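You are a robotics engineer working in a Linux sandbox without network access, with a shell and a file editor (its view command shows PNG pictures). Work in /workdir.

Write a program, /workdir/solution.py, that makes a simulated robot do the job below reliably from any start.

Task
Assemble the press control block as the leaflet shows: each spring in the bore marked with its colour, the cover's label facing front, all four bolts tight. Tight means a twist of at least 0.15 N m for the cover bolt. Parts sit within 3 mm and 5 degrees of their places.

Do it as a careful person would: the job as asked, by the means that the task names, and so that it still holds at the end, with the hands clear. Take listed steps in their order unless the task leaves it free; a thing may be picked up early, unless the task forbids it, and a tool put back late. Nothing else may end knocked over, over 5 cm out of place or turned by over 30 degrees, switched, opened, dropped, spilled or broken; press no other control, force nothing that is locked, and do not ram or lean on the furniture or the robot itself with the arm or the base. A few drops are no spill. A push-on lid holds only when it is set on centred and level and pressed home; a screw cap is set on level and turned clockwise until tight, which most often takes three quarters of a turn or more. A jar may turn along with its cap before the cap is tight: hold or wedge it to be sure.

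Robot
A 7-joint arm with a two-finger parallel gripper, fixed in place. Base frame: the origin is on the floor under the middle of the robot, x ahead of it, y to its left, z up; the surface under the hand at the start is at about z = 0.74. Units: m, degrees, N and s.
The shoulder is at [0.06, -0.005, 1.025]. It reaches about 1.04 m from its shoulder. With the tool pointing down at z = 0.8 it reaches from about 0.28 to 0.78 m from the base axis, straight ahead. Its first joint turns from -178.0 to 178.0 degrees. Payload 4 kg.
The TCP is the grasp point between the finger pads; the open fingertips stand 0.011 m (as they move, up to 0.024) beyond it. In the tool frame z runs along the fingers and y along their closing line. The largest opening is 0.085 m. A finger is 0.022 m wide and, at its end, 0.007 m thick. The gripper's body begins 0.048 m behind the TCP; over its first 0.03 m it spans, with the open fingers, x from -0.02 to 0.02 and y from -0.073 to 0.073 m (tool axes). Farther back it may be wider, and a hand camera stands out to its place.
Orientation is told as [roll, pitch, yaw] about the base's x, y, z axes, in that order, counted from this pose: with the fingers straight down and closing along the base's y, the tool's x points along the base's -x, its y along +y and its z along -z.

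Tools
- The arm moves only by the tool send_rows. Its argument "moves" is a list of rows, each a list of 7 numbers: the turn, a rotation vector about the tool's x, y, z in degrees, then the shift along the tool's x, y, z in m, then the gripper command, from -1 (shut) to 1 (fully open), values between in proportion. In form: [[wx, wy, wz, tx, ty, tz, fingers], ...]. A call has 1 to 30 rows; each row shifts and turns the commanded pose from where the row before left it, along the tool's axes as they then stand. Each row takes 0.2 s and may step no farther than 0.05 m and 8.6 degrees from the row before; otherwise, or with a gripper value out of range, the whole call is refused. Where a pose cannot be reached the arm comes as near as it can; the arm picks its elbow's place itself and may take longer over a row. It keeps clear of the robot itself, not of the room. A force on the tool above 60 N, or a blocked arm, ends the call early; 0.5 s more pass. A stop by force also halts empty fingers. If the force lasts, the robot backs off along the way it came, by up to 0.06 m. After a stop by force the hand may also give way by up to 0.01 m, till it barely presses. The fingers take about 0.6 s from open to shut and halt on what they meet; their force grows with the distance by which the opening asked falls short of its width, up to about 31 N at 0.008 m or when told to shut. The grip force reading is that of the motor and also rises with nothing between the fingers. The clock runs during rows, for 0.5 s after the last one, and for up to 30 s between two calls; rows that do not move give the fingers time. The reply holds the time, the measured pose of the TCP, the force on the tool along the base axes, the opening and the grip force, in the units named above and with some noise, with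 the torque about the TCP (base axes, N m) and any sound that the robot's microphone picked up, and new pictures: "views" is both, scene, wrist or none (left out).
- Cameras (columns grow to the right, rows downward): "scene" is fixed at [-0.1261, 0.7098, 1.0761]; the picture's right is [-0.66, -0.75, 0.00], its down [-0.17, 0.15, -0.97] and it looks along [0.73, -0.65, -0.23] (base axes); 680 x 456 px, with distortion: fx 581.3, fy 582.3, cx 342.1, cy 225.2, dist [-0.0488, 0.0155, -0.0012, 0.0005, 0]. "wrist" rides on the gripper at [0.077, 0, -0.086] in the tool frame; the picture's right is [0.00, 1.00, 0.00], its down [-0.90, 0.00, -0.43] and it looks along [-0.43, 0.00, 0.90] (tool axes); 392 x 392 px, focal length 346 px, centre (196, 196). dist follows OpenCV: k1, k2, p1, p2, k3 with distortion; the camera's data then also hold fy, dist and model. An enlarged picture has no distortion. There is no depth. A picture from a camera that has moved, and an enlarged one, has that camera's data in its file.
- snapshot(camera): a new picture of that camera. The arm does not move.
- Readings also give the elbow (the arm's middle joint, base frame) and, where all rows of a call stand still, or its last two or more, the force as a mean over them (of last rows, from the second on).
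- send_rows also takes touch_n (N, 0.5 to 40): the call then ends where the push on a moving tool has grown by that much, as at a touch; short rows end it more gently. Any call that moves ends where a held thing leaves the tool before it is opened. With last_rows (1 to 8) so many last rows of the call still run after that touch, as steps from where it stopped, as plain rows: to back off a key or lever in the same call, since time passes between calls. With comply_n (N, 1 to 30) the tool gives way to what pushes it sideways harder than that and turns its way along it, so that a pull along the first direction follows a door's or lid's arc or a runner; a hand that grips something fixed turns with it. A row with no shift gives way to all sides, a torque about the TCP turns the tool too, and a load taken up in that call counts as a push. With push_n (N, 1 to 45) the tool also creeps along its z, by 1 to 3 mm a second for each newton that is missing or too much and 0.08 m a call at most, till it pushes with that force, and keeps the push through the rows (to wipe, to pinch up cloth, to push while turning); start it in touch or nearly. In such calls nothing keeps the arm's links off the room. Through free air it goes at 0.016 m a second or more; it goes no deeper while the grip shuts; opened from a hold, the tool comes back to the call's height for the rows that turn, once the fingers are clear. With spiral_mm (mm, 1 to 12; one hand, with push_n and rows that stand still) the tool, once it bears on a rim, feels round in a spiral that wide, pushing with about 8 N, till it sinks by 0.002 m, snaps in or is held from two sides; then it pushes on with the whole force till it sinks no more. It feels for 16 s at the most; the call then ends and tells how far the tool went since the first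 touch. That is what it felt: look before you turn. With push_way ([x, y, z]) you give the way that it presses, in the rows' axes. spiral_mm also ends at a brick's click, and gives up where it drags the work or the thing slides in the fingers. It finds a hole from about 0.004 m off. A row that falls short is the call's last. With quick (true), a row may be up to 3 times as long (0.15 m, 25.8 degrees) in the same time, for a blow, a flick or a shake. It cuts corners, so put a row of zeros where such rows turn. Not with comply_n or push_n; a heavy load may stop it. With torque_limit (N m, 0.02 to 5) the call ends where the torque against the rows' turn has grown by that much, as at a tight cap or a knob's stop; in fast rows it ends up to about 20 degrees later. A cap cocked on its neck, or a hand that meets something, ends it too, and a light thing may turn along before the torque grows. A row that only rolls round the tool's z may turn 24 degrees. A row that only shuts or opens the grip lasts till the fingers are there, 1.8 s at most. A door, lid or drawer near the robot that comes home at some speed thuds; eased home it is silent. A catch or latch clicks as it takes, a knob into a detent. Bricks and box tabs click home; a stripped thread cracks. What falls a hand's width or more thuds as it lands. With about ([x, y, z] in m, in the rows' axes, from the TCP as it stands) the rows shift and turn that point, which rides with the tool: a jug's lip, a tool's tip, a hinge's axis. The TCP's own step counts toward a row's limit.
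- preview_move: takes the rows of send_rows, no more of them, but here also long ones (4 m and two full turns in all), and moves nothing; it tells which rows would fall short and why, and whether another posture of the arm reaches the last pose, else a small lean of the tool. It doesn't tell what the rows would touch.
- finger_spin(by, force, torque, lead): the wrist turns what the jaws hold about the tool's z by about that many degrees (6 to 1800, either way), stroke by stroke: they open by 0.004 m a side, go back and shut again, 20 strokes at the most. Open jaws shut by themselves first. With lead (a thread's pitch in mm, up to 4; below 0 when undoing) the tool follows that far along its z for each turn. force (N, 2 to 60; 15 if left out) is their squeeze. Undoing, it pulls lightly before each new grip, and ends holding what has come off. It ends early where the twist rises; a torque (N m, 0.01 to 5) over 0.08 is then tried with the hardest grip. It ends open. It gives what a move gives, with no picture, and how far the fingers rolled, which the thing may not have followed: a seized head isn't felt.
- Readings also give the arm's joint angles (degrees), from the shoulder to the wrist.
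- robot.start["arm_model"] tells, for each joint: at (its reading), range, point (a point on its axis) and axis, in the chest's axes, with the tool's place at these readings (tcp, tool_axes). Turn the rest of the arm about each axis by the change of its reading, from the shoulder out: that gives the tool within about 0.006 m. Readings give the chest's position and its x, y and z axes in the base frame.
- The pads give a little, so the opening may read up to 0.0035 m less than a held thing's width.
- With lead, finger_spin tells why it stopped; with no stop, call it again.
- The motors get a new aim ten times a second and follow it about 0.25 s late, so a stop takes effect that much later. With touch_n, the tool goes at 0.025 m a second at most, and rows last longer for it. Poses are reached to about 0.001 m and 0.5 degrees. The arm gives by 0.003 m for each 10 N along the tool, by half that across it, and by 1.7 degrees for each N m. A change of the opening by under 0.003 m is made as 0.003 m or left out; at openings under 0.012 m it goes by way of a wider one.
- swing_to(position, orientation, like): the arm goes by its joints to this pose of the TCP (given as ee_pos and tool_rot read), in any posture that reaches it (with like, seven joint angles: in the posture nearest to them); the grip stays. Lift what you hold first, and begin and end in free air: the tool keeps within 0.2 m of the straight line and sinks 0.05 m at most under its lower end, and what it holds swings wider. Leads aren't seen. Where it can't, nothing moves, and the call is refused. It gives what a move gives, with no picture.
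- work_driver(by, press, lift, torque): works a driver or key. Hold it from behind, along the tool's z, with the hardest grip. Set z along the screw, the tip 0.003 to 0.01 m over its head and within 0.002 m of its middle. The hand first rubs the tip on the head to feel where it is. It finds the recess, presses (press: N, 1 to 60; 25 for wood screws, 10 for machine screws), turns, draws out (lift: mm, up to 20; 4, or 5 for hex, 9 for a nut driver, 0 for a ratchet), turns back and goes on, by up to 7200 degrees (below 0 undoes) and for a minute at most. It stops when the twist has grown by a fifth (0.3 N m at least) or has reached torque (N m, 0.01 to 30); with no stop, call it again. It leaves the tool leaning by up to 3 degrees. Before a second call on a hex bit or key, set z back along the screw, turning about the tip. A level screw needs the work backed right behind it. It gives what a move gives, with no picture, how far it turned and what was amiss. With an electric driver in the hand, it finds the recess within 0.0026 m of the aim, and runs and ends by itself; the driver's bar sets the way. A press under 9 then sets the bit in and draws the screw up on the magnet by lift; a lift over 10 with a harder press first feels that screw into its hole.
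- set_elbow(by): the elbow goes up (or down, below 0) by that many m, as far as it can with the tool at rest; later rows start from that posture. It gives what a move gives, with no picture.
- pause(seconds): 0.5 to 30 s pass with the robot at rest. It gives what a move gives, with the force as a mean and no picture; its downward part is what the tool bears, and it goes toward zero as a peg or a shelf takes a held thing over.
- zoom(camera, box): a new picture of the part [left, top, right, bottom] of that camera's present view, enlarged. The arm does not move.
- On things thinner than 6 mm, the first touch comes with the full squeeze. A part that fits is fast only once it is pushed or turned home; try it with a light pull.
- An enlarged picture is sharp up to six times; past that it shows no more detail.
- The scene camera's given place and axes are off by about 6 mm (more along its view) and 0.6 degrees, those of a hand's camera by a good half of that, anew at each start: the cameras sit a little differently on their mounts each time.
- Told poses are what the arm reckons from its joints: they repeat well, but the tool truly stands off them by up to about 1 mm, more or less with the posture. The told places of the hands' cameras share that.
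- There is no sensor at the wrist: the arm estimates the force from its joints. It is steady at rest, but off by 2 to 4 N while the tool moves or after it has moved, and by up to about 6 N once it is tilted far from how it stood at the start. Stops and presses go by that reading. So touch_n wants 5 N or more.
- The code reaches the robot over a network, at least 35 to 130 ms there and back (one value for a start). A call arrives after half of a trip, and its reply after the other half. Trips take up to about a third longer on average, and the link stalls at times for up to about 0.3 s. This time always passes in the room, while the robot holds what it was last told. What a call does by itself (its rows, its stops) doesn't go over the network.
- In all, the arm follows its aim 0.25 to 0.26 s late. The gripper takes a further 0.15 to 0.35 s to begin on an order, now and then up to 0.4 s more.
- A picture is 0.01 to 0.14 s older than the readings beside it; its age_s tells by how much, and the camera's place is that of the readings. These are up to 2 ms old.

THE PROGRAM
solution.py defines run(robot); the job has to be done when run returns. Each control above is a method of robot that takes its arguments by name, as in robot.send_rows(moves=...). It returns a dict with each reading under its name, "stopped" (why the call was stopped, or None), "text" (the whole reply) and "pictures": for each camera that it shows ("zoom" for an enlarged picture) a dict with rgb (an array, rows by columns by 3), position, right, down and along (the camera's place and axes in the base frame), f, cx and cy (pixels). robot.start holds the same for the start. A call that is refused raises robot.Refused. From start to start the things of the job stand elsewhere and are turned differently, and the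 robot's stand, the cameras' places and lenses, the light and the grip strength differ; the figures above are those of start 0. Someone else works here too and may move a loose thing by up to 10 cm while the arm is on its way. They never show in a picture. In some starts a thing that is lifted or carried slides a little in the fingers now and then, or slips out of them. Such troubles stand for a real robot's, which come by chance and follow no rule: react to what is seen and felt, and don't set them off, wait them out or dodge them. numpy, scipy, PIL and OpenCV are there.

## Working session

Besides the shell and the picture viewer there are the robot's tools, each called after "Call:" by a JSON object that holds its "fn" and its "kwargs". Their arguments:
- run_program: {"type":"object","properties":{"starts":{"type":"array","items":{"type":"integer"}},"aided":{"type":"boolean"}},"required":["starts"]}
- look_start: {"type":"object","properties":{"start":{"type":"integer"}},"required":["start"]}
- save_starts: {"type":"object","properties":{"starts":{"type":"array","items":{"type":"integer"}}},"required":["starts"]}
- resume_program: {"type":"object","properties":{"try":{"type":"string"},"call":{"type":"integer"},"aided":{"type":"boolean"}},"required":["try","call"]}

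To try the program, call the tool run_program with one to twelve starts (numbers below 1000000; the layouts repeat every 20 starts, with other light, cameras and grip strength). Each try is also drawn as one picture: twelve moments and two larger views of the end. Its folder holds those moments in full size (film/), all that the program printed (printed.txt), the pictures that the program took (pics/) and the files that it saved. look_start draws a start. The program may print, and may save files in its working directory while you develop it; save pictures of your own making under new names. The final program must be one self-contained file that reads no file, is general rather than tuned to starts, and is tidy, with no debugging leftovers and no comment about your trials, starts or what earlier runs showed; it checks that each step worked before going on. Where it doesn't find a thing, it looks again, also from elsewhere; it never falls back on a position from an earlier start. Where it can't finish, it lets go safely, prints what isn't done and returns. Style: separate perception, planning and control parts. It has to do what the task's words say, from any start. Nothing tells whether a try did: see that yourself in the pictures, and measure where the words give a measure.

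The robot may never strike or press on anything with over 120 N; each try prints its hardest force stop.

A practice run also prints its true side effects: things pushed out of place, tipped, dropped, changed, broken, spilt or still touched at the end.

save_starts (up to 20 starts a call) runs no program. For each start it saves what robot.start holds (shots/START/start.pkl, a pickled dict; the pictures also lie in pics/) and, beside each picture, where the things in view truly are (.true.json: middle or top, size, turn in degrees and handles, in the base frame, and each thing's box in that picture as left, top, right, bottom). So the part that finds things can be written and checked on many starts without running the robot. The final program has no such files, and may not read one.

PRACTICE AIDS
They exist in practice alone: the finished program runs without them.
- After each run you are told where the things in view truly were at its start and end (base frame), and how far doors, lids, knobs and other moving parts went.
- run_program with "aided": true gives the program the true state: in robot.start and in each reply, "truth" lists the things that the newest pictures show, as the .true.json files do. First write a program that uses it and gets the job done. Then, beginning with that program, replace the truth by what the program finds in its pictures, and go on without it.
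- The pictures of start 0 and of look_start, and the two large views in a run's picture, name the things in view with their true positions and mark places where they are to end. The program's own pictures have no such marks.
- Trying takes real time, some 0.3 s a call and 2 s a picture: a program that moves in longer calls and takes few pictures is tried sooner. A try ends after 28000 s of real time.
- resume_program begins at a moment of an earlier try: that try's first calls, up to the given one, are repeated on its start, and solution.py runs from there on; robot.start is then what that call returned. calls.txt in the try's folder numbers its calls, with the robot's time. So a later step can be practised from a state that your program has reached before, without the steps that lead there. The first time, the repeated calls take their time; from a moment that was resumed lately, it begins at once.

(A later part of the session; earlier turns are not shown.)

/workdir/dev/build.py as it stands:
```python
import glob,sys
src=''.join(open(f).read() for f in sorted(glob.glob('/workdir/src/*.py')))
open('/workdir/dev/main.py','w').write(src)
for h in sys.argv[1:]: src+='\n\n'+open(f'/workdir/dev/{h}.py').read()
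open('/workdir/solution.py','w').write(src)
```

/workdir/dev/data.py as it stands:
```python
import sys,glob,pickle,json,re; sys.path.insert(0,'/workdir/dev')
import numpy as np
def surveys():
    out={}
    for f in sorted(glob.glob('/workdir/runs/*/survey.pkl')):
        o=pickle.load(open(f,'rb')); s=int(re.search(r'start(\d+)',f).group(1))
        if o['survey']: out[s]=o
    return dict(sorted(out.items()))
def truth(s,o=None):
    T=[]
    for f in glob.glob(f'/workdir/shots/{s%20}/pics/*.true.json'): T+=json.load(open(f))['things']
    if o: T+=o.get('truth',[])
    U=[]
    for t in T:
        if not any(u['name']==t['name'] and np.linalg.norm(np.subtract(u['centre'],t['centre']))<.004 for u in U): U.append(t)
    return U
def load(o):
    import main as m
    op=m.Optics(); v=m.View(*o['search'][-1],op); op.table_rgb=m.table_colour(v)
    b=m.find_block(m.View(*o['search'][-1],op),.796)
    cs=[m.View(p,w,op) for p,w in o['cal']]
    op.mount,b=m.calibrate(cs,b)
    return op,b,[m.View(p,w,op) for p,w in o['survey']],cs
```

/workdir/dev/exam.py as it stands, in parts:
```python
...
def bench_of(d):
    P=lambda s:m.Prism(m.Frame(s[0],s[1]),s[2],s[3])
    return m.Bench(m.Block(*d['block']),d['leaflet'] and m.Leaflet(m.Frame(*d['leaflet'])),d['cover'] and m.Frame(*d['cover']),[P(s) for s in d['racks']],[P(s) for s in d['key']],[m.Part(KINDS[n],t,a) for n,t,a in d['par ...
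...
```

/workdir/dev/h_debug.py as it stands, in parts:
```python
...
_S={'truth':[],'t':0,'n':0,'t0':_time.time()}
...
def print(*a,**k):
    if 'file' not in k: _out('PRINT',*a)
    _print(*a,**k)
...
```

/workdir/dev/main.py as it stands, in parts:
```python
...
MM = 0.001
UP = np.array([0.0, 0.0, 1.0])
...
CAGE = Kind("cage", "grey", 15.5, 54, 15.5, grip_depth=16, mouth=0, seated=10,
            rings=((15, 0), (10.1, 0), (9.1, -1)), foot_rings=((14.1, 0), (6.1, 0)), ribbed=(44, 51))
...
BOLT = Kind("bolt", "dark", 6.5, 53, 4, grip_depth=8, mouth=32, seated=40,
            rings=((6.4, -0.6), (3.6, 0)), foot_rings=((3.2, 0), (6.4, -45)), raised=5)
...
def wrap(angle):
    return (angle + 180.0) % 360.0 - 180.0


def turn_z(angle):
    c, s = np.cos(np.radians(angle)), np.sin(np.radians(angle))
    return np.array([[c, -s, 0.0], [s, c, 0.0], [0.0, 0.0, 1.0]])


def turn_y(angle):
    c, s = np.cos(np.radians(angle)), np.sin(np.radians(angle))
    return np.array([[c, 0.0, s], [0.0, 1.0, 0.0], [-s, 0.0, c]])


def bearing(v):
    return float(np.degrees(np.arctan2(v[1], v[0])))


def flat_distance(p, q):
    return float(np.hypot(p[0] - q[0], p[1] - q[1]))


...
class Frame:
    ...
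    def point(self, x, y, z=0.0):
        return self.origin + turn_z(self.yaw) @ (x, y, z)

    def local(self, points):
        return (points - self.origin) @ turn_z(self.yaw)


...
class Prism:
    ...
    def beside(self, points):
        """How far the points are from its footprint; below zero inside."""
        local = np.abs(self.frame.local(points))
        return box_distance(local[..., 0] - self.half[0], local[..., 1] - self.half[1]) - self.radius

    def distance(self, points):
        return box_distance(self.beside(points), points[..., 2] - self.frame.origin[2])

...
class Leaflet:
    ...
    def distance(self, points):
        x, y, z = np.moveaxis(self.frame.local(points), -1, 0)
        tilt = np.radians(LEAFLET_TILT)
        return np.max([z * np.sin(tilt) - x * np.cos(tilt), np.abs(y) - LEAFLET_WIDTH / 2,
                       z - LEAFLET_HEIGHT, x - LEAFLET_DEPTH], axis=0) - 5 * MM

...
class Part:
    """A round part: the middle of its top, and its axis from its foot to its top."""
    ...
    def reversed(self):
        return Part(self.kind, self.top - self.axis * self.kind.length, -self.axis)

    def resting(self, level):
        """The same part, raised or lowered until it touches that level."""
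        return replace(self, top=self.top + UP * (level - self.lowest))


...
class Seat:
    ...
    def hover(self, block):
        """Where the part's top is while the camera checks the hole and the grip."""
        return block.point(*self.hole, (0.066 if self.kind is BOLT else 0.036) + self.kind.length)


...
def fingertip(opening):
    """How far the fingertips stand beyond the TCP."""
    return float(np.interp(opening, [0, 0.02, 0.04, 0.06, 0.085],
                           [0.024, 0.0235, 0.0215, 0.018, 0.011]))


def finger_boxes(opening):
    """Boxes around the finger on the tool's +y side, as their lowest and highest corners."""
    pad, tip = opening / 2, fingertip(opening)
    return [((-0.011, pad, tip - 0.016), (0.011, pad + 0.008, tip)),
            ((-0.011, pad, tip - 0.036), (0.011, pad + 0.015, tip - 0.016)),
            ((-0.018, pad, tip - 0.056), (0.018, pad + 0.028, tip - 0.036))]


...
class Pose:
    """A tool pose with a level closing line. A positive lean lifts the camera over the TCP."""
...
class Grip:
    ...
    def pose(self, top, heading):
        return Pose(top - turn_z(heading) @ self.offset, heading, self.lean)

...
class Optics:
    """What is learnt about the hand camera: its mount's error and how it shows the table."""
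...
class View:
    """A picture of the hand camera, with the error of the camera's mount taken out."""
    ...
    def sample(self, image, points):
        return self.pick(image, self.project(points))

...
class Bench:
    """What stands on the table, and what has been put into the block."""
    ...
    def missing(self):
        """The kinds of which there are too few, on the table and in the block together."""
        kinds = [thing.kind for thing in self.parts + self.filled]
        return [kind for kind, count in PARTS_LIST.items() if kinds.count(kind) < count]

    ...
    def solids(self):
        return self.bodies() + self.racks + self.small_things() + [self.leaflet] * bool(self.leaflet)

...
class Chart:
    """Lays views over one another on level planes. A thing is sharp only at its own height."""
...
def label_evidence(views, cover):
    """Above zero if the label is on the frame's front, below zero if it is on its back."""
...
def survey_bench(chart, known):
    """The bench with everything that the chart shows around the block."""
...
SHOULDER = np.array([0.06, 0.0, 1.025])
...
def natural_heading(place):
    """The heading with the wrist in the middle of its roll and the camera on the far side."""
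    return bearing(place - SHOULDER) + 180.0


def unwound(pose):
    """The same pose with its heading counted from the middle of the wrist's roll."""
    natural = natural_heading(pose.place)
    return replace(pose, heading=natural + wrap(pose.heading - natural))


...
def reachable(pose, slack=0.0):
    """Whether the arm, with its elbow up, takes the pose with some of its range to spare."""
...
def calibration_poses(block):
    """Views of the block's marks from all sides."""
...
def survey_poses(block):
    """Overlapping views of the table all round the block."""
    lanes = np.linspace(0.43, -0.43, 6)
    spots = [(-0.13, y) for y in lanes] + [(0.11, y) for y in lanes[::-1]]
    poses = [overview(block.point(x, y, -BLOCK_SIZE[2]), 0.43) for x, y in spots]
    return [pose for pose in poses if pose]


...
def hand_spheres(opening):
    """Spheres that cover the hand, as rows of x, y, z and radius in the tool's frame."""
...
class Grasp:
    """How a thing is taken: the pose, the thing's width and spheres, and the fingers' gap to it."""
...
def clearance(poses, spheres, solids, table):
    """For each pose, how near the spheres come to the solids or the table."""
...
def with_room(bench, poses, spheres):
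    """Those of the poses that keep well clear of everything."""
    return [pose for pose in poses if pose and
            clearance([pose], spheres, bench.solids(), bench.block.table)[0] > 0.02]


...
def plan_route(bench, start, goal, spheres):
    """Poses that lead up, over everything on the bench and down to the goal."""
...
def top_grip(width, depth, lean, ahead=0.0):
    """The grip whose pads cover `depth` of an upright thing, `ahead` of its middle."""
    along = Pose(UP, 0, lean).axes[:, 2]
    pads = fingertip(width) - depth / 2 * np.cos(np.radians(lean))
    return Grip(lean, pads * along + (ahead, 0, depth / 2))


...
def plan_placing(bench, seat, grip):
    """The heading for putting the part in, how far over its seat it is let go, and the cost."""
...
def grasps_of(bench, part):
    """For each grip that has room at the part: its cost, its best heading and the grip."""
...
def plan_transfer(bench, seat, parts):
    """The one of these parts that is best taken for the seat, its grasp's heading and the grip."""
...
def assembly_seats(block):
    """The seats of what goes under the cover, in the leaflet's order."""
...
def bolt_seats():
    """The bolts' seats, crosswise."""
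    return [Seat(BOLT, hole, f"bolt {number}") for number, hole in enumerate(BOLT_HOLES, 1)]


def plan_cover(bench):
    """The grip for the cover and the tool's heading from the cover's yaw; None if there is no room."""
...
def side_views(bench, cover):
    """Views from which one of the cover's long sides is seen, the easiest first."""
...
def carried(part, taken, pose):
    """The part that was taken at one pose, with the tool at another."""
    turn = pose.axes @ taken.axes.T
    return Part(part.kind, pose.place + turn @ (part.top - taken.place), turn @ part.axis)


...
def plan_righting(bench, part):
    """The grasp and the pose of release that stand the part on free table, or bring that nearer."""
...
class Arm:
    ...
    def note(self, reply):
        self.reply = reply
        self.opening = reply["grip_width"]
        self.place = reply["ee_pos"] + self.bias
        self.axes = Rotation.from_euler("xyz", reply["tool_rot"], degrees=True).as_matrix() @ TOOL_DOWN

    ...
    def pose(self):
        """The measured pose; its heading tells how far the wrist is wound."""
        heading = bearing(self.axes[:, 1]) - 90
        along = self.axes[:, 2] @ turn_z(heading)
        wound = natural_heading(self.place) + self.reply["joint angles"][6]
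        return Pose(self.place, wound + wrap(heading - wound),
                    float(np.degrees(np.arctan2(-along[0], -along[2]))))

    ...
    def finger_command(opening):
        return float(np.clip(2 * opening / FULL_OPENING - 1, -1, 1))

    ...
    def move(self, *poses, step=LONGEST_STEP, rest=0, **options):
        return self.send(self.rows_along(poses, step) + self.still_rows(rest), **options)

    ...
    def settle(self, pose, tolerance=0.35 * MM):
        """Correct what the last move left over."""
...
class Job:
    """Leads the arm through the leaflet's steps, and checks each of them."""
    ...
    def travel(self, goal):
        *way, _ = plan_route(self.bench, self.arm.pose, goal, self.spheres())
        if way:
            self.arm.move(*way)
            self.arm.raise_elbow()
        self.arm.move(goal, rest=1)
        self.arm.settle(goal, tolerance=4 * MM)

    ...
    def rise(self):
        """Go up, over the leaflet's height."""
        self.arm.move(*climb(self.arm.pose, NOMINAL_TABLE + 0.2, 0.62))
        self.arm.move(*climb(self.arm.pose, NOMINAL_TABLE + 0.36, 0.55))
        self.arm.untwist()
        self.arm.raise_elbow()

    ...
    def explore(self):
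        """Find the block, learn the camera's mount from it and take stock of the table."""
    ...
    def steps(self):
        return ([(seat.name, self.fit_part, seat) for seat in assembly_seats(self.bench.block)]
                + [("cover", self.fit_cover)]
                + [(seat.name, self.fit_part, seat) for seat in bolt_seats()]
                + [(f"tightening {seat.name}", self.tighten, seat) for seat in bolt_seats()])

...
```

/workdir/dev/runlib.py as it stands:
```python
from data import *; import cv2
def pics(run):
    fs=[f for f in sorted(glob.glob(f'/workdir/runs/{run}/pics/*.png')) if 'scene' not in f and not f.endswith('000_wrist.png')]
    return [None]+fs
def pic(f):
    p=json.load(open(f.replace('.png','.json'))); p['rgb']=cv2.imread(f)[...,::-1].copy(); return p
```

```bash
cd /workdir/dev && cat > mk_benches.py <<'EOF'
from exam import *
def plain(b):
    P=lambda s:(s.frame.origin,s.frame.yaw,s.half,s.radius)
    return dict(block=(b.block.origin,b.block.yaw,b.block.bore_y),leaflet=b.leaflet and (b.leaflet.frame.origin,b.leaflet.frame.yaw),cover=b.cover and (b.cover.origin,b.cover.yaw),racks=[P(s) for s in b.racks],key=[P(s) for s in b.key],parts=[(p.kind.name,p.top,p.axis) for p in b.parts],filled=[],covered=False,free=b.free)
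out={}
for s,o in surveys().items():
    op,b,V,_=load(o); B=m.survey_bench(m.Chart(V,b),m.Bench(b)); out[s]=plain(B)
    T=[t for t in truth(s,o) if 'control cover' in t['name']]
    print(s,len(B.parts),[k.name for k in B.missing()],len(B.racks),len(B.key),len(B.free),'cover yaw err',T and round(m.wrap(B.cover.yaw-90-T[0]['yaw'])),round(m.label_evidence(V,B.cover),2))
pickle.dump(out,open('benches.pkl','wb'))
EOF
cat > check_plan.py <<'EOF'
from exam import *; from main import *; import time
for s,d in pickle.load(open('benches.pkl','rb')).items():
    if len(sys.argv)>1 and str(s) not in sys.argv[1:]: continue
    bench=bench_of(d); b=bench.block; out=[]; t0=time.time(); worst=1
    out.append('sv%d cal%d'%(len(survey_poses(b)),len(with_room(bench,calibration_poses(b),hand_spheres(.085)))))
    for seat in assembly_seats(b)+[None]+bolt_seats():
        if seat is None:
            p=plan_cover(bench); out.append('C%d/%d/%d/v%d'%(p[0].lean,p[1],p[2]*1000,len(side_views(bench,bench.cover))) if p else 'NOCOVER'); bench.cover=None; bench.covered=True; continue
        p=plan_transfer(bench,seat,[q for q in bench.parts if q.kind is seat.kind])
        if not p: out.append('FAIL'+seat.kind.name); continue
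        part,h,grip=p; pl=plan_placing(bench,seat,grip); bench.parts.remove(part); w=2*seat.kind.radius
        take=grip.pose(part.top,h); room=clearance([take],hand_spheres(w+.008),bench.solids(),b.table)[0]
        sp=np.vstack([hand_spheres(w),Grasp(take,w,part.spheres).held_spheres])
        r=plan_route(bench,take,grip.pose(seat.hover(b),pl[0]),sp); rr=clearance(r[:-1],sp,bench.solids(),b.table).min() if r[:-1] else 1; worst=min(worst,rr)
        out.append('%d%s%s%s%s'%(grip.lean,(lambda a:'a%d'%round(a*1000) if abs(a)>.001 else '')(grip.offset[0]-top_grip(w,seat.kind.grip_depth,grip.lean).offset[0]),'!%d'%(room*1000) if room<.006 else '','d%d'%(pl[1]*1000) if pl[1]>.013 else '','U' if not all(reachable(q,.008) for q in r) else ''))
        bench.filled.append(seat)
    print(s,'%.0fs'%(time.time()-t0),'%.0f'%(worst*1000),*out)
EOF
python3 mk_benches.py; python3 check_plan.py
```

```text
0 16 [] 2 2 865 cover yaw err 0 0.58
1 16 [] 2 2 858 cover yaw err 0 0.61
2 16 [] 2 2 848 cover yaw err -180 0.0
3 16 [] 2 2 882 cover yaw err 0 0.0
4 16 [] 2 2 902 cover yaw err 0 0.5
5 16 [] 2 2 836 cover yaw err 180 0.0
6 16 [] 2 2 833 cover yaw err 0 0.32
7 16 [] 2 2 888 cover yaw err 0 0.63
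8 16 [] 2 2 621 cover yaw err 0 0.6
9 16 [] 2 2 878 cover yaw err 0 0.16
10 16 [] 2 2 873 cover yaw err 1 0.99
11 16 [] 2 2 886 cover yaw err 0 0.52
12 16 [] 2 2 882 cover yaw err 0 0.29
13 16 [] 2 2 841 cover yaw err 0 0.3
14 16 [] 2 2 893 cover yaw err 0 0.55
15 16 [] 2 2 795 cover yaw err 179 0.0
16 16 [] 2 2 855 cover yaw err 0 0.17
17 16 [] 2 2 883 cover yaw err -1 0.65
18 16 [] 2 2 897 cover yaw err 0 0.31
19 16 [] 2 2 879 cover yaw err 0 0.0
0 5s 13 sv12 cal8 0 0 10 0 0 10d14 0 0 0 10 0 0 C0/90/7/v21 0 0 0 0
1 5s 15 sv12 cal8 0 0 0 0 0 31d14 0 0 0 10 0 0 C0/90/7/v20 0 0 0 0
2 5s 14 sv12 cal8 0 0 10 0 0 10d14 0 0 0 0 10 18 C0/-90/7/v17 0 0 10 10
3 5s 16 sv12 cal8 0 0 18 0 10d14 18d14 0 0 0 10 0 0 C0/90/7/v19 0 0 0 0
4 5s 16 sv12 cal8 0 10 31d14 0 0 0 0 10 0 10 0 10 C0/-90/7/v18 0 0 0 10
5 6s 17 sv12 cal8 0 0 10 0 18d14 31d14 0 0 0 10 0 0a-7 C0/90/7/v18 0 0 0 0
6 5s 16 sv12 cal8 0 0 0 0 0 18d14 0 0 0 10 0 10 C0/-90/7/v19 0 0 0 0
7 6s 16 sv12 cal8 0 0 0 0 0 0 0 0 0 10a7!4 0 0 C0/90/7/v17 0 0 0 0
8 5s 13 sv12 cal8 0 0 18 0 0 25d14 0 0 0 10 0 0 C0/90/7/v21 0 0 0 0
9 5s 16 sv12 cal8 0 0 10 0 0 31d14 0 0 0 10 0 25 C0/-90/7/v17 0 10 10 10
10 5s 16 sv12 cal8 0 0 10 0 0 10d14 0 0 0 10 0 0 C0/90/7/v18 0 0 0 0
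11 5s 16 sv12 cal8 0 0 0 0 0 25d14 0 0 0 10 0 0 C0/-90/7/v17 0 0 0 0
12 6s 16 sv12 cal8 0 18 25 0 0 0 0 0 0 18 0 0a-4 C0/90/7/v27 0 0 0 0
13 5s 17 sv12 cal8 0 0 18 0 0 0 0 0 0 10 0 0 C0/-90/7/v19 0 0 10 10
14 5s 16 sv12 cal8 0 0 10 0 10d14 37d14 0 0 0 10 0 0 C0/90/7/v18 0 0 0 0
15 5s 16 sv12 cal8 0 0 18 0 0 0 0 0 0 10 0 10 C0/-90/7/v18 0 0 0 0
16 6s 15 sv12 cal8 0 0 0 0 0 31d14 0 10 10 10 0 0 C0/90/7/v27 0 0 0 0
17 5s 16 sv12 cal8 0 0 0 0 0 18d14 0 0 0 10 0 10 C0/90/7/v17 0 0 0 0
18 5s 15 sv12 cal8 0 10 25 0 0 10d14 0 0 0 10 0 0 C0/90/7/v20 0 0 0 10
19 6s 16 sv12 cal8 0 0 0 0 0 18d14 0 0 0 0 10 0a7!3 C0/90/7/v23 0 10 10 10
```

```bash
cd /workdir/dev && cat > check_right.py <<'EOF'
from exam import *; from main import *; import time, collections
rng=np.random.default_rng(int(sys.argv[1])); C=collections.Counter(); fails=[]; tmax=0
B=pickle.load(open('benches.pkl','rb'))
for n in range(int(sys.argv[2])):
    s=int(rng.integers(20)); bench=bench_of(B[s]); part=bench.parts.pop(rng.integers(16)); K=part.kind; table=bench.block.table
    while True:
        c=part.top+np.r_[rng.normal(0,.035,2),0]; ax=turn_z(rng.uniform(0,360))@turn_y(K.lying_tilt)@UP
        if not K.ends_alike and K is not BOLT and rng.random()<.1: ax=-UP
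        p=Part(K,c+ax*K.length/2,ax).resting(table)
        racks=[r for r in bench.racks if r.beside(p.middle)<-.004]
        if racks: p=p.resting(racks[0].frame.origin[2])
        sp=p.spheres
        if min((q.distance(sp[:,:3])-sp[:,3]).min() for q in bench.solids())>-.0003: break
    p0=p; steps=[]
    for k in range(5):
        if p.tilt<1 and any(grasps_of(bench,Part(K,p.top))): break
        t=time.time(); plan=plan_righting(bench,p); tmax=max(tmax,time.time()-t)
        if not plan: steps.append('X'); break
        g,r=plan; p=carried(p,g.pose,r); steps.append('%d>%d%s'%(g.pose.lean,r.lean,'e'*(g.width>.0235 and K is not CAGE or g.width>.04)))
        if K.ends_alike and p.tilt>90: p=p.reversed()
    else: steps.append('LOOP')
    C[len(steps) if steps[-1] not in('X','LOOP') else steps[-1]]+=1
    if len(steps)>2 or steps[-1] in('X','LOOP'):
        sp=p0.spheres; near=sorted((round(float((q.distance(sp[:,:3])-sp[:,3]).min()*1000)),round(float((q.frame.origin[2]-table)*1000))) for q in bench.solids())[:3]
        print(s,K.name,'r=%.2f z=%.0f'%(flat_distance(p0.middle,SHOULDER),(p0.lowest-table)*1000),'az=%.0f'%wrap(bearing(p0.axis)-bearing(p0.middle-SHOULDER)),steps,near)
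print(C,tmax)
EOF
(python3 check_right.py 0 100 > r0.txt &  python3 check_right.py 1 100 > r1.txt; wait); cat r0.txt r1.txt
```

```text
17 poppet r=0.80 z=0 az=-38 ['30>30', '0>0', '0>0', '0>0', '0>0', 'LOOP'] [(53, 18), (191, 0), (210, 45)]
12 bolt r=0.67 z=0 az=-140 ['X'] [(4, 24), (17, 58), (61, 58)]
19 bolt r=0.76 z=0 az=-66 ['15>15e', '0>0', '0>0', '0>0', '0>0', 'LOOP'] [(13, 24), (24, 58), (25, 58)]
1 bolt r=0.65 z=24 az=-158 ['0>0', '0>0', '0>0', '0>0', '0>0', 'LOOP'] [(0, 24), (12, 58), (17, 32)]
6 poppet r=0.67 z=0 az=49 ['0>0', '0>0', '0>0', '0>0', '0>0', 'LOOP'] [(59, 18), (121, 54), (122, 54)]
13 bolt r=0.67 z=0 az=-57 ['0>0e', '0>0', '-20>66'] [(17, 34), (23, 24), (27, 84)]
5 cage r=0.80 z=0 az=91 ['30>30e', '0>0', '0>0', '0>0', '0>0', 'LOOP'] [(19, 54), (68, 0), (91, 18)]
17 bolt r=0.65 z=0 az=110 ['0>0e', '0>0', '0>0', '0>0', '0>0', 'LOOP'] [(8, 24), (27, 58), (47, 30)]
12 blue spring r=0.68 z=0 az=38 ['0>0', '0>0', '0>0', '0>0', '0>0', 'LOOP'] [(29, 18), (46, 45), (73, 45)]
5 bolt r=0.62 z=24 az=-25 ['0>0e', '0>0', '-20>66'] [(0, 24), (1, 58), (5, 58)]
19 poppet r=0.79 z=0 az=-175 ['15>15', '0>0', '0>0', '0>0', '0>0', 'LOOP'] [(49, 18), (65, 45), (75, 0)]
13 poppet r=0.35 z=0 az=170 ['0>0', '0>0', '0>0', '0>0', '0>0', 'LOOP'] [(133, 54), (226, 18), (238, 45)]
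6 bolt r=0.77 z=0 az=1 ['15>15', '0>0', '0>0', '0>0', '0>0', 'LOOP'] [(42, 24), (73, 58), (80, 30)]
2 bolt r=0.70 z=24 az=70 ['15>15', '0>0', '-20>66'] [(0, 24), (14, 58), (36, 58)]
1 bolt r=0.65 z=0 az=23 ['X'] [(2, 24), (2, 34), (11, 84)]
0 bolt r=0.67 z=0 az=138 ['0>0', '0>0', '0>0', '0>0', '0>0', 'LOOP'] [(30, 24), (42, 58), (65, 58)]
3 cage r=0.66 z=0 az=39 ['0>0', '0>0', '0>0', '0>0', '0>0', 'LOOP'] [(68, 56), (74, 0), (77, 54)]
5 bolt r=0.71 z=0 az=174 ['0>0', '0>0', '0>0', '0>0', '0>0', 'LOOP'] [(57, 24), (67, 58), (76, 58)]
6 bolt r=0.59 z=0 az=-63 ['0>0e', '0>0', '-20>66'] [(12, 24), (27, 58), (34, 32)]
18 poppet r=0.74 z=0 az=13 ['15>15', '0>0', '0>0', '0>0', '0>0', 'LOOP'] [(58, 54), (69, 54), (99, 18)]
2 dowel r=0.78 z=0 az=30 ['15>15', '0>0', '0>0', '0>0', '0>0', 'LOOP'] [(57, 30), (75, 24), (83, 58)]
5 poppet r=0.86 z=0 az=-122 ['45>45e', '0>0', '0>0', '0>0', '0>0', 'LOOP'] [(84, 54), (97, 0), (151, 18)]
19 poppet r=0.78 z=0 az=107 ['15>15e', '0>0', '0>0', '0>0', '0>0', 'LOOP'] [(47, 0), (67, 18), (79, 45)]
18 cage r=0.79 z=0 az=33 ['30>30', '0>0', '0>0', '0>0', '0>0', 'LOOP'] [(17, 54), (74, 54), (98, 18)]
4 bolt r=0.64 z=0 az=98 ['X'] [(10, 24), (20, 58), (22, 34)]
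18 poppet r=0.74 z=0 az=-174 ['15>15', '0>0', '0>0', '0>0', '0>0', 'LOOP'] [(33, 54), (89, 54), (93, 18)]
7 bolt r=0.59 z=0 az=-58 ['0>0e', '0>0', '0>0', '0>0', '0>0', 'LOOP'] [(14, 34), (23, 84), (30, 24)]
17 dowel r=0.71 z=0 az=94 ['0>0e', '0>0', '0>0', '0>0', '0>0', 'LOOP'] [(30, 24), (41, 58), (47, 58)]
12 bolt r=0.61 z=0 az=25 ['0>0', '0>0', '-20>66'] [(4, 24), (15, 58), (18, 84)]
16 cage r=0.69 z=0 az=164 ['0>0', '0>0', '0>0', '0>0', '0>0', 'LOOP'] [(42, 54), (86, 18), (124, 45)]
15 red spring r=0.66 z=0 az=43 ['0>0', '0>0', '0>0', '0>0', '0>0', 'LOOP'] [(11, 18), (37, 45), (63, 38)]
10 bolt r=0.70 z=0 az=15 ['15>15', '0>0', '0>0', '0>0', '0>0', 'LOOP'] [(28, 24), (38, 58), (62, 58)]
0 green spring r=0.68 z=0 az=27 ['X'] [(1, 54), (17, 18), (32, 54)]
9 bolt r=0.75 z=0 az=162 ['X'] [(3, 24), (12, 58), (35, 58)]
7 bolt r=0.69 z=0 az=167 ['X'] [(7, 24), (34, 58), (43, 58)]
11 cage r=0.65 z=0 az=9 ['0>0', '0>0', '0>0', '0>0', '0>0', 'LOOP'] [(39, 24), (48, 0), (51, 56)]
11 poppet r=0.86 z=0 az=-125 ['45>45e', '0>0', '0>0', '0>0', '0>0', 'LOOP'] [(67, 18), (149, 0), (196, 45)]
8 bolt r=0.61 z=0 az=-26 ['-10>-10', '0>0', '0>0', '0>0', '0>0', 'LOOP'] [(15, 24), (18, 34), (25, 84)]
7 poppet r=0.66 z=0 az=-41 ['0>0', '0>0', '0>0', '0>0', '0>0', 'LOOP'] [(45, 0), (68, 56), (123, 24)]
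9 dowel r=0.66 z=0 az=160 ['0>0', '0>0', '0>0', '0>0', '0>0', 'LOOP'] [(30, 56), (61, 24), (93, 0)]
4 bolt r=0.67 z=24 az=-24 ['0>0', '0>0', '0>0', '0>0', '0>0', 'LOOP'] [(0, 24), (17, 58), (24, 58)]
0 poppet r=0.75 z=0 az=-163 ['15>15', '0>0', '0>0', '-20>70'] [(2, 54), (27, 0), (63, 18)]
15 blue spring r=0.69 z=18 az=-9 ['0>0', '0>0', '0>0', '0>0', '0>0', 'LOOP'] [(0, 18), (5, 45), (65, 54)]
17 green spring r=0.59 z=0 az=-11 ['0>0e', '0>0', '0>0', '0>0', '0>0', 'LOOP'] [(11, 18), (27, 54), (33, 56)]
Counter({1: 41, 'LOOP': 32, 2: 15, 'X': 6, 3: 5, 4: 1}) 2.41096830368042
19 bolt r=0.74 z=24 az=162 ['15>15', '0>0', '0>0', '0>0', '0>0', 'LOOP'] [(0, 24), (25, 58), (33, 30)]
9 poppet r=0.54 z=0 az=-149 ['0>0', '0>0', '0>0', '0>0', '0>0', 'LOOP'] [(49, 18), (68, 45), (72, 56)]
4 poppet r=0.41 z=0 az=158 ['0>0', '0>0', '0>0', '0>0', '0>0', 'LOOP'] [(130, 56), (197, 18), (219, 45)]
12 bolt r=0.68 z=24 az=-67 ['0>0', '0>0', '0>0', '0>0', '0>0', 'LOOP'] [(0, 24), (2, 58), (29, 30)]
13 poppet r=0.65 z=0 az=-13 ['0>0', '0>0', '0>0', '0>0', '0>0', 'LOOP'] [(36, 18), (41, 54), (49, 45)]
2 bolt r=0.72 z=0 az=145 ['-10>-10e', '15>15', '0>0', '-20>66'] [(10, 24), (24, 58), (26, 34)]
3 poppet r=0.74 z=0 az=-28 ['15>15', '0>0', '0>0', '0>0', '0>0', 'LOOP'] [(3, 54), (26, 0), (69, 54)]
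19 poppet r=0.83 z=0 az=62 ['30>30e', '0>0', '0>0', '0>0', '0>0', 'LOOP'] [(13, 0), (127, 18), (141, 45)]
11 bolt r=0.66 z=0 az=27 ['0>0', '0>0', '0>0', '0>0', '0>0', 'LOOP'] [(5, 24), (27, 58), (50, 58)]
15 cage r=0.57 z=0 az=-171 ['X'] [(1, 56), (15, 18), (39, 38)]
17 bolt r=0.62 z=24 az=-150 ['0>0', '0>0', '0>0', '0>0', '0>0', 'LOOP'] [(0, 24), (22, 58), (28, 32)]
19 dowel r=0.70 z=0 az=-131 ['0>0', '0>0', '0>0', '0>0', '0>0', 'LOOP'] [(13, 24), (13, 34), (22, 84)]
12 cage r=0.86 z=0 az=150 ['X'] [(46, 54), (51, 0), (168, 18)]
7 bolt r=0.65 z=24 az=37 ['0>0', '0>0', '0>0', '0>0', '0>0', 'LOOP'] [(1, 24), (17, 58), (48, 34)]
11 dowel r=0.67 z=0 az=-2 ['0>0', '0>0', '0>0', '0>0', '0>0', 'LOOP'] [(44, 30), (60, 24), (98, 58)]
17 cage r=0.62 z=0 az=-15 ['0>0', '0>0', '0>0', '0>0', '0>0', 'LOOP'] [(33, 56), (43, 0), (115, 32)]
19 dowel r=0.72 z=0 az=12 ['0>0', '0>0', '0>0', '0>0', '0>0', 'LOOP'] [(3, 24), (15, 58), (23, 34)]
12 cage r=0.78 z=0 az=173 ['15>15', '0>0', '0>0', '0>0', '0>0', 'LOOP'] [(36, 0), (54, 54), (100, 18)]
6 bolt r=0.73 z=0 az=176 ['X'] [(12, 24), (31, 58), (67, 58)]
4 bolt r=0.73 z=0 az=54 ['15>15', '0>0', '0>0', '0>0', '0>0', 'LOOP'] [(22, 24), (79, 84), (82, 58)]
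16 poppet r=0.68 z=0 az=34 ['0>0', '0>0', '0>0', '0>0', '0>0', 'LOOP'] [(42, 54), (170, 18), (209, 45)]
14 bolt r=0.67 z=0 az=-35 ['0>0', '0>0', '0>0', '0>0', '0>0', 'LOOP'] [(3, 24), (29, 58), (69, 58)]
6 bolt r=0.68 z=0 az=-104 ['X'] [(0, 24), (7, 58), (36, 58)]
1 poppet r=0.54 z=0 az=-145 ['0>0', '0>0', '0>0', '0>0', '0>0', 'LOOP'] [(34, 54), (46, 54), (56, 18)]
18 cage r=0.71 z=0 az=-38 ['0>0', '0>0', '0>0', '0>0', '0>0', 'LOOP'] [(18, 18), (67, 54), (75, 45)]
19 cage r=0.52 z=0 az=-91 ['-10>-10', '0>0', '0>0', '0>0', '0>0', 'LOOP'] [(3, 54), (90, 54), (109, 54)]
9 bolt r=0.70 z=0 az=-79 ['X'] [(11, 24), (16, 34), (26, 84)]
9 blue spring r=0.66 z=0 az=93 ['X'] [(3, 18), (44, 38), (52, 45)]
5 dowel r=0.56 z=0 az=-43 ['0>0', '0>0', '0>0', '0>0', '0>0', 'LOOP'] [(14, 24), (22, 56), (35, 30)]
15 orifice r=0.62 z=0 az=-156 ['0>0', '0>0', '0>0', '0>0', '0>0', 'LOOP'] [(24, 24), (99, 56), (112, 58)]
2 dowel r=0.70 z=0 az=141 ['0>0', '0>0', '0>0', '0>0', '0>0', 'LOOP'] [(29, 24), (44, 58), (65, 58)]
13 bolt r=0.78 z=0 az=5 ['30>30', '0>0', '0>0', '0>0', '0>0', 'LOOP'] [(12, 24), (66, 34), (68, 84)]
5 orifice r=0.68 z=0 az=-139 ['0>0', '0>0', '0>0', '0>0', '0>0', 'LOOP'] [(3, 24), (14, 58), (41, 58)]
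5 dowel r=0.57 z=0 az=91 ['X'] [(7, 56), (45, 30), (58, 24)]
17 cage r=0.44 z=0 az=152 ['0>0', '0>0', '0>0', '0>0', '0>0', 'LOOP'] [(15, 56), (22, 32), (105, 24)]
4 poppet r=0.67 z=0 az=136 ['X'] [(9, 24), (12, 56), (24, 54)]
1 green spring r=0.69 z=0 az=35 ['0>0', '0>0', '0>0', '0>0', '0>0', 'LOOP'] [(12, 0), (102, 56), (123, 18)]
15 cage r=0.78 z=0 az=-76 ['X'] [(6, 18), (71, 45), (110, 45)]
0 cage r=0.69 z=0 az=22 ['15>15', '15>15', '15>15', '15>15', '15>15', 'LOOP'] [(20, 54), (40, 0), (52, 56)]
10 bolt r=0.71 z=0 az=158 ['0>0', '0>0', '0>0', '0>0', '0>0', 'LOOP'] [(30, 24), (42, 58), (68, 58)]
11 poppet r=0.87 z=0 az=-72 ['45>45e', '0>0', '0>0', '0>0', '0>0', 'LOOP'] [(80, 18), (146, 0), (211, 45)]
6 bolt r=0.59 z=0 az=-7 ['0>0e', '0>0', '-20>66'] [(25, 24), (26, 84), (27, 34)]
7 cage r=0.50 z=0 az=144 ['0>0', '0>0', '0>0', '0>0', '0>0', 'LOOP'] [(36, 54), (86, 56), (88, 18)]
Counter({1: 38, 'LOOP': 32, 2: 19, 'X': 9, 4: 1, 3: 1}) 2.4169821739196777
```

```bash
cd /workdir/dev && python3 -c "
from runlib import *; from main import *
P=pics('021_start6'); out=[]
import itertools
for f in P[1:]:
    p=pic(f)
    if abs(p['f']-346)<12: out.append(f)
print(len(out),out[-8:])
" ; grep -n "p[0-9]* " ../runs/021_start6/trace.txt | sed -n '1,400p' | grep -E "cover|label|grip" | cut -c1-160; ls ../runs/021_start6/film
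```

```text
27 ['/workdir/runs/021_start6/pics/051_wrist.png', '/workdir/runs/021_start6/pics/054_wrist.png', '/workdir/runs/021_start6/pics/166_wrist.png', '/workdir/runs/021_start6/pics/173_wrist.png', '/workdir/runs/021_start6/pics/292_wrist.png', '/workdir/runs/021_start6/pics/294_wrist.png', '/workdir/runs/021_start6/pics/304_wrist.png', '/workdir/runs/021_start6/pics/313_wrist.png']
5:74 p23 grip first=0.85 share=0.85 shift=[0.15, -0.04, -0.0] tilt=-0.54 
9:78 p24 grip first=0.85 share=0.85 shift=[0.06, -0.02, -0.03] tilt=-0.46 
18:98 p27 grip first=0.85 share=0.85 shift=[-0.3, 0.16, 0.15] tilt=-0.72 
27:119 p30 grip first=0.77 share=0.77 shift=[-0.17, -0.53, 0.15] tilt=-0.59 
36:142 p33 grip first=0.83 share=0.83 shift=[0.51, -0.12, 0.15] tilt=-0.26 
45:165 p36 grip first=0.84 share=0.84 shift=[-0.18, -0.12, 0.12] tilt=-0.01 
54:188 p39 grip first=0.72 share=0.72 shift=[-0.27, -0.13, 2.37] tilt=-0.79 
57:198 p41 grip first=0.67 share=0.67 shift=[-0.19, -0.06, 1.82] tilt=-0.75 
60:208 p43 grip first=0.76 share=0.76 shift=[-0.04, 0.13, 1.37] tilt=-0.83 
69:231 p46 grip first=0.62 share=0.62 shift=[0.62, 0.51, -1.68] tilt=-2.44 
78:252 p49 grip first=0.54 share=0.54 shift=[1.14, 0.06, -1.2] tilt=2.42 
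87:272 p52 grip first=0.62 share=0.62 shift=[1.84, 0.53, -3.14] tilt=-1.77 
96:296 p55 grip first=0.81 share=0.81 shift=[0.34, 0.19, -1.14] tilt=-0.46 
105:318 p58 grip first=0.63 share=0.63 shift=[0.38, 0.37, 0.63] tilt=-0.3 
114:343 p61 grip first=0.63 share=0.63 shift=[0.1, 0.32, -0.13] tilt=0.27 
120:353 p63 cover share=0.84 moved=[0.01, -0.19, -0.46] yaw=0.24 
121:353 p63 label evidence=0.31 
122:356 p64 cover share=0.9 moved=[-0.05, 0.35, -0.18] yaw=0.09 
124:371 p65 HAND cover top=[621.3, 48.53, 868.33] heading=269.79 TRUE d=[-0.5, -0.3, 0.7] tilt=0 yaw=-90.0
125:371 p65 grip first=0.86 share=0.86 shift=[0.49, -0.13, 0.29] tilt=-0.18 
127:377 p65 cover on touched=0.0 left=-0.23 force=[0.4, -0.7, -5.4] 
128:379 p66 cover share=0.91 moved=[0.42, -0.25, -0.31] yaw=0.2 
132:397 p68 grip first=0.58 share=0.58 shift=[0.91, -0.14, 0.04] tilt=-0.54 
141:421 p71 grip first=0.68 share=0.68 shift=[0.66, -0.21, -0.58] tilt=0.35 
150:444 p74 grip first=0.65 share=0.65 shift=[1.22, 0.13, -1.15] tilt=-0.25 
159:466 p77 grip first=0.69 share=0.69 shift=[0.39, -0.05, 0.04] tilt=-0.47 
00_0s.png
01_25s.png
02_47s.png
03_73s.png
04_97s.png
05_125s.png
06_164s.png
07_208s.png
08_258s.png
09_322s.png
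10_401s.png
11_474s.png
```

```bash
cd /workdir/dev && python3 -c "
from runlib import *; from main import *
P=pics('021_start6'); ims=[]
for n,w in ((66,.062),(64,.070),(20,.085)):
    p=pic(P[n]); v=View(p,w,Optics())
    # rectify onto the plane x=+0.011 of the tool
    y,z=np.meshgrid(np.arange(-.06,.06,.0002),np.arange(-.03,.03,.0002))
    pts=v.tool_place+np.stack([0*y+.011,y,z],-1)@v.tool_axes.T
    im=np.clip(np.sqrt(v.sample(v.rgb,pts)/255)*300,0,255).astype(np.uint8).copy()
    for lo,hi in finger_boxes(w):
        for s in (1,-1):
            f=lambda q:(int((s*q[1]+.06)/.0002),int((q[2]+.03)/.0002))
            cv2.rectangle(im,f(lo),f(hi),(255,0,0),1)
    ims.append(cv2.resize(im,None,fx=2,fy=2))
cv2.imwrite('t.png',np.vstack(ims[:2])[...,::-1])
"
```

```text
(no output)
```

View /workdir/dev/t.png

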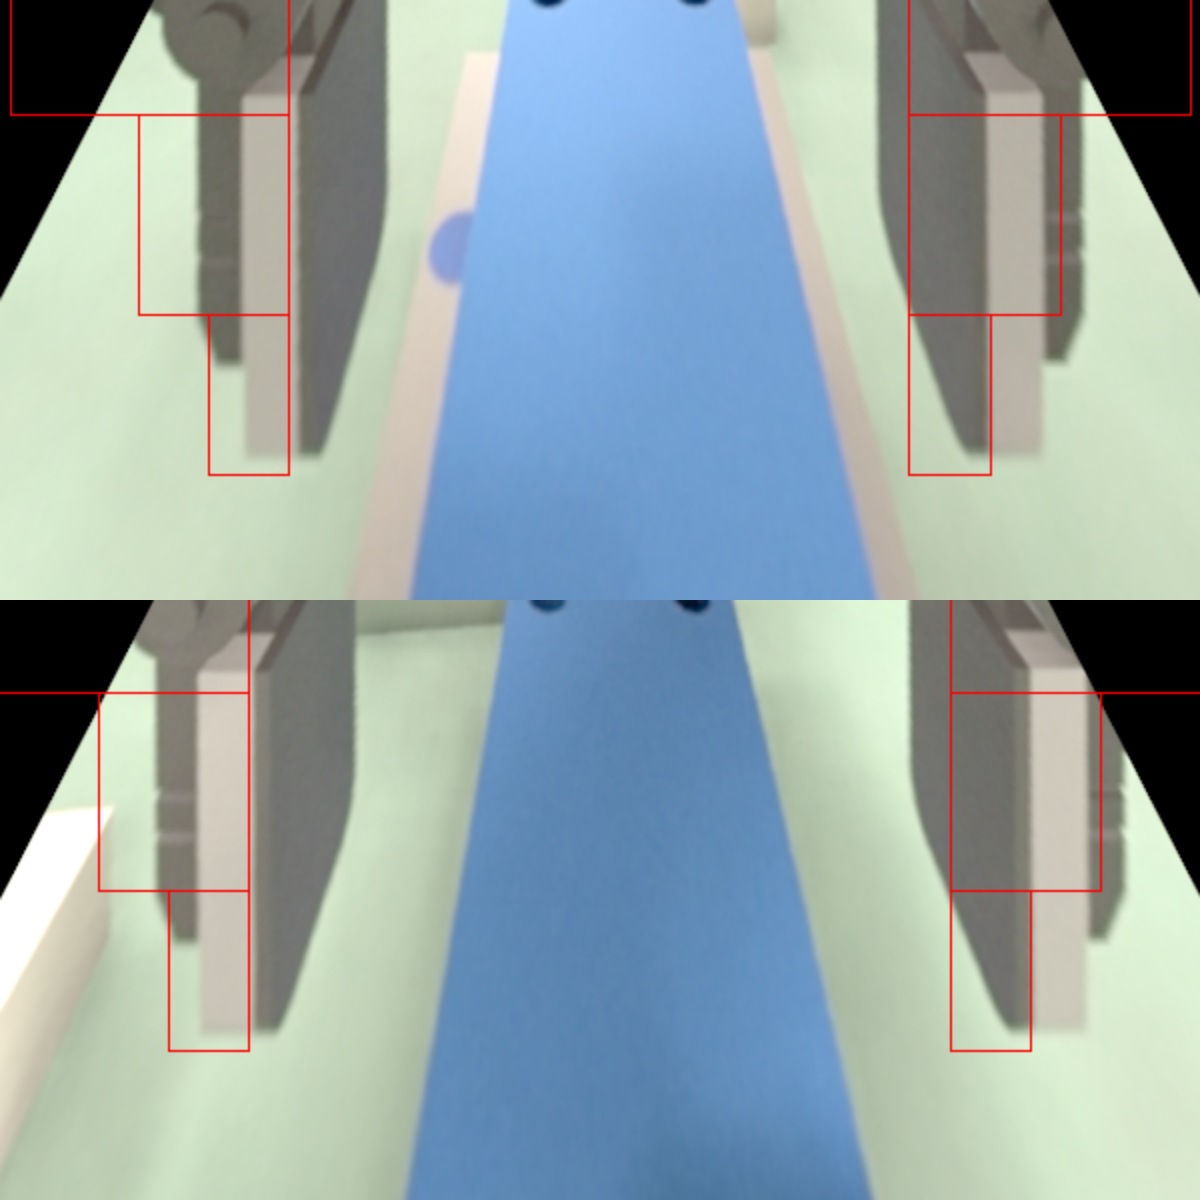

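```bash
cd /workdir && cat > dev/h_gauge.py <<'EOF'
def _run(robot):
    job=Job(robot); arm=job.arm; job.explore(); b=job.bench.block
    h=b.yaw+90 if abs(wrap(b.yaw+90-natural_heading(b.origin)))<abs(wrap(b.yaw-90-natural_heading(b.origin))) else b.yaw-90
    for turn,w,ds in ((0,.02,(3,7,11,16,22,30,40,50)),(90,.02,(5,20,35,45))):
      for d in ds:
        arm.fingers=arm.finger_command(w)
        hh=h if not turn else b.yaw+180
        at=lambda gap,up=0:unwound(Pose(b.point(-.042-gap,0,fingertip(w)-d*MM+up),hh))
        base=w/2 if not turn else 0
        job.travel(at(base+.04,.06)) if d==ds[0] else None
        arm.move(at(base+.035),rest=2); arm.settle(at(base+.035)); f0=np.array(arm.reply['ft_force'])
        t=arm.move(at(base+.004),step=.002,touch_n=6); r=robot.pause(seconds=.6); arm.note(r)
        gap=-b.local(arm.place)[0]-.042-(arm.opening/2 if not turn else 0)
        print('turn',turn,'d',d,'touch',t,'thick %.1f'%(gap*1000),'F',np.round((np.array(r['ft_force'])-f0)@turn_z(b.yaw),1),'w',arm.opening)
        arm.move(at(base+.035))
      arm.move(at(base+.035,.07))
    # posture: force a wrist flip, then recover
    job.rise()
    for p in (Pose(np.array([.5,0,.95]),180,0),Pose(np.array([.5,0,.95]),180,75),Pose(np.array([.5,0,.95]),215,75),Pose(np.array([.5,0,.95]),215,0)):
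        arm.move(p,rest=1); print(np.round(arm.reply['joint angles']),arm.reply['elbow'])
    try:
        t=_S['t']; arm.note(robot.set_elbow(by=.3)); print('elbow',np.round(arm.reply['joint angles']),arm.reply['elbow'],arm.place,_S['t']-t,arm.reply['stopped'])
        job.rise(); print(np.round(arm.reply['joint angles']))
    except Trouble as e: print(e)
EOF
python3 dev/build.py h_debug h_gauge
```

```text
(no output)
```

Call:
{"fn": "run_program", "kwargs": {"starts": [0], "aided": true}}

```text
start 0: the program ran to its end; ended at 187 s after 139 calls; force stops 0; side effects: none; picture: runs/023_start0/film.png
truly, at the start (base frame, m): valve cage middle [0.666, 0.271, 0.767], turned -66.0 degrees; hollow poppet middle [0.434, 0.325, 0.767], turned -10.0 degrees; green poppet spring middle [0.605, 0.335, 0.766], turned -90.0 degrees; valve cage middle [0.682, 0.334, 0.767], turned 115.0 degrees; hollow poppet middle [0.68, 0.412, 0.767], turned -100.0 degrees; red poppet spring middle [0.605, 0.427, 0.766], turned -90.0 degrees; valve cage middle [0.359, 0.377, 0.767], turned 57.0 degrees; hollow poppet middle [0.453, 0.199, 0.767], turned -92.0 degrees; blue poppet spring middle [0.605, 0.381, 0.766], turned -90.0 degrees; dowel pin middle [0.717, 0.024, 0.755], turned -172.0 degrees; dowel pin middle [0.711, -0.098, 0.755], turned -154.0 degrees; brass orifice middle [0.513, 0.109, 0.752], turned 154.0 degrees; blue control cover middle [0.492, -0.079, 0.756], turned 47.0 degrees; cover bolt middle [0.625, -0.16, 0.771], turned -90.0 degrees; cover bolt middle [0.625, -0.202, 0.771], turned -90.0 degrees; cover bolt middle [0.625, -0.244, 0.771], turned -90.0 degrees
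truly, at the end (base frame, m): valve cage middle [0.666, 0.271, 0.767], turned -66.0 degrees; hollow poppet middle [0.434, 0.325, 0.767], turned -10.0 degrees; green poppet spring middle [0.605, 0.335, 0.766], turned -90.0 degrees; valve cage middle [0.682, 0.334, 0.767], turned 115.0 degrees; hollow poppet middle [0.68, 0.412, 0.767], turned -100.0 degrees; red poppet spring middle [0.605, 0.427, 0.766], turned -90.0 degrees; valve cage middle [0.359, 0.377, 0.767], turned 57.0 degrees; hollow poppet middle [0.453, 0.199, 0.767], turned -92.0 degrees; blue poppet spring middle [0.605, 0.381, 0.766], turned -90.0 degrees; dowel pin middle [0.717, 0.024, 0.755], turned -172.0 degrees; dowel pin middle [0.711, -0.098, 0.755], turned -154.0 degrees; brass orifice middle [0.513, 0.109, 0.752], turned 154.0 degrees; blue control cover middle [0.492, -0.079, 0.756], turned 47.0 degrees; cover bolt middle [0.625, -0.16, 0.771], turned -90.0 degrees; cover bolt middle [0.625, -0.202, 0.771], turned -90.0 degrees; cover bolt middle [0.625, -0.244, 0.771], turned -90.0 degrees
turn 0 d 3 touch False thick 4.6 F [-1.6  1.9 -0.4] w 0.0201
turn 0 d 7 touch True thick 9.8 F [-3.7  0.7 -1.5] w 0.0201
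turn 0 d 11 touch False thick 6.0 F [-3.3 -0.4  1. ] w 0.0207
turn 0 d 16 touch True thick 13.6 F [-2.9  0.9 -0.9] w 0.0195
turn 0 d 22 touch True thick 13.7 F [-2.1 -0.1 -0.1] w 0.0195
turn 0 d 30 touch True thick 13.3 F [-2.5 -0.3 -1.1] w 0.0201
turn 0 d 40 touch True thick 17.7 F [ 0.3 -0.9  1.9] w 0.0201
turn 0 d 50 touch True thick 32.7 F [-0.7  0.1 -0.4] w 0.0201
turn 90 d 5 touch True thick 10.9 F [-0.8 -0.5  0.6] w 0.0201
turn 90 d 20 touch True thick 11.1 F [ 0.7  0.8 -0.6] w 0.0201
turn 90 d 35 touch True thick 11.4 F [-1.2 -0.4 -1.2] w 0.0201
turn 90 d 45 touch True thick 13.7 F [ 0.9 -0.3 -0.6] w 0.0201
[ 2. 23.  3. 96. -2. 61.  2.] [0.225, -0.0002, 1.412]
[-33.  15. -38. 145. -20. -28.  22.] [0.1423, -0.0611, 1.433]
[-40.  17. -47. 145. -24. -30.  28.] [0.1449, -0.081, 1.4289]
[-16.  25. -22.  95.  10.  62.  26.] [0.228, -0.0521, 1.4069]
elbow [-16.  25. -22.  95.  10.  62.  26.] [0.228, -0.0521, 1.4069] [ 5.00057569e-01 -2.99634587e-04  9.50660860e-01] 0.799999999999983 None
[-15.  18. -22.  76.   7.  87.  28.]
sim 187 real 202 pics 21
```

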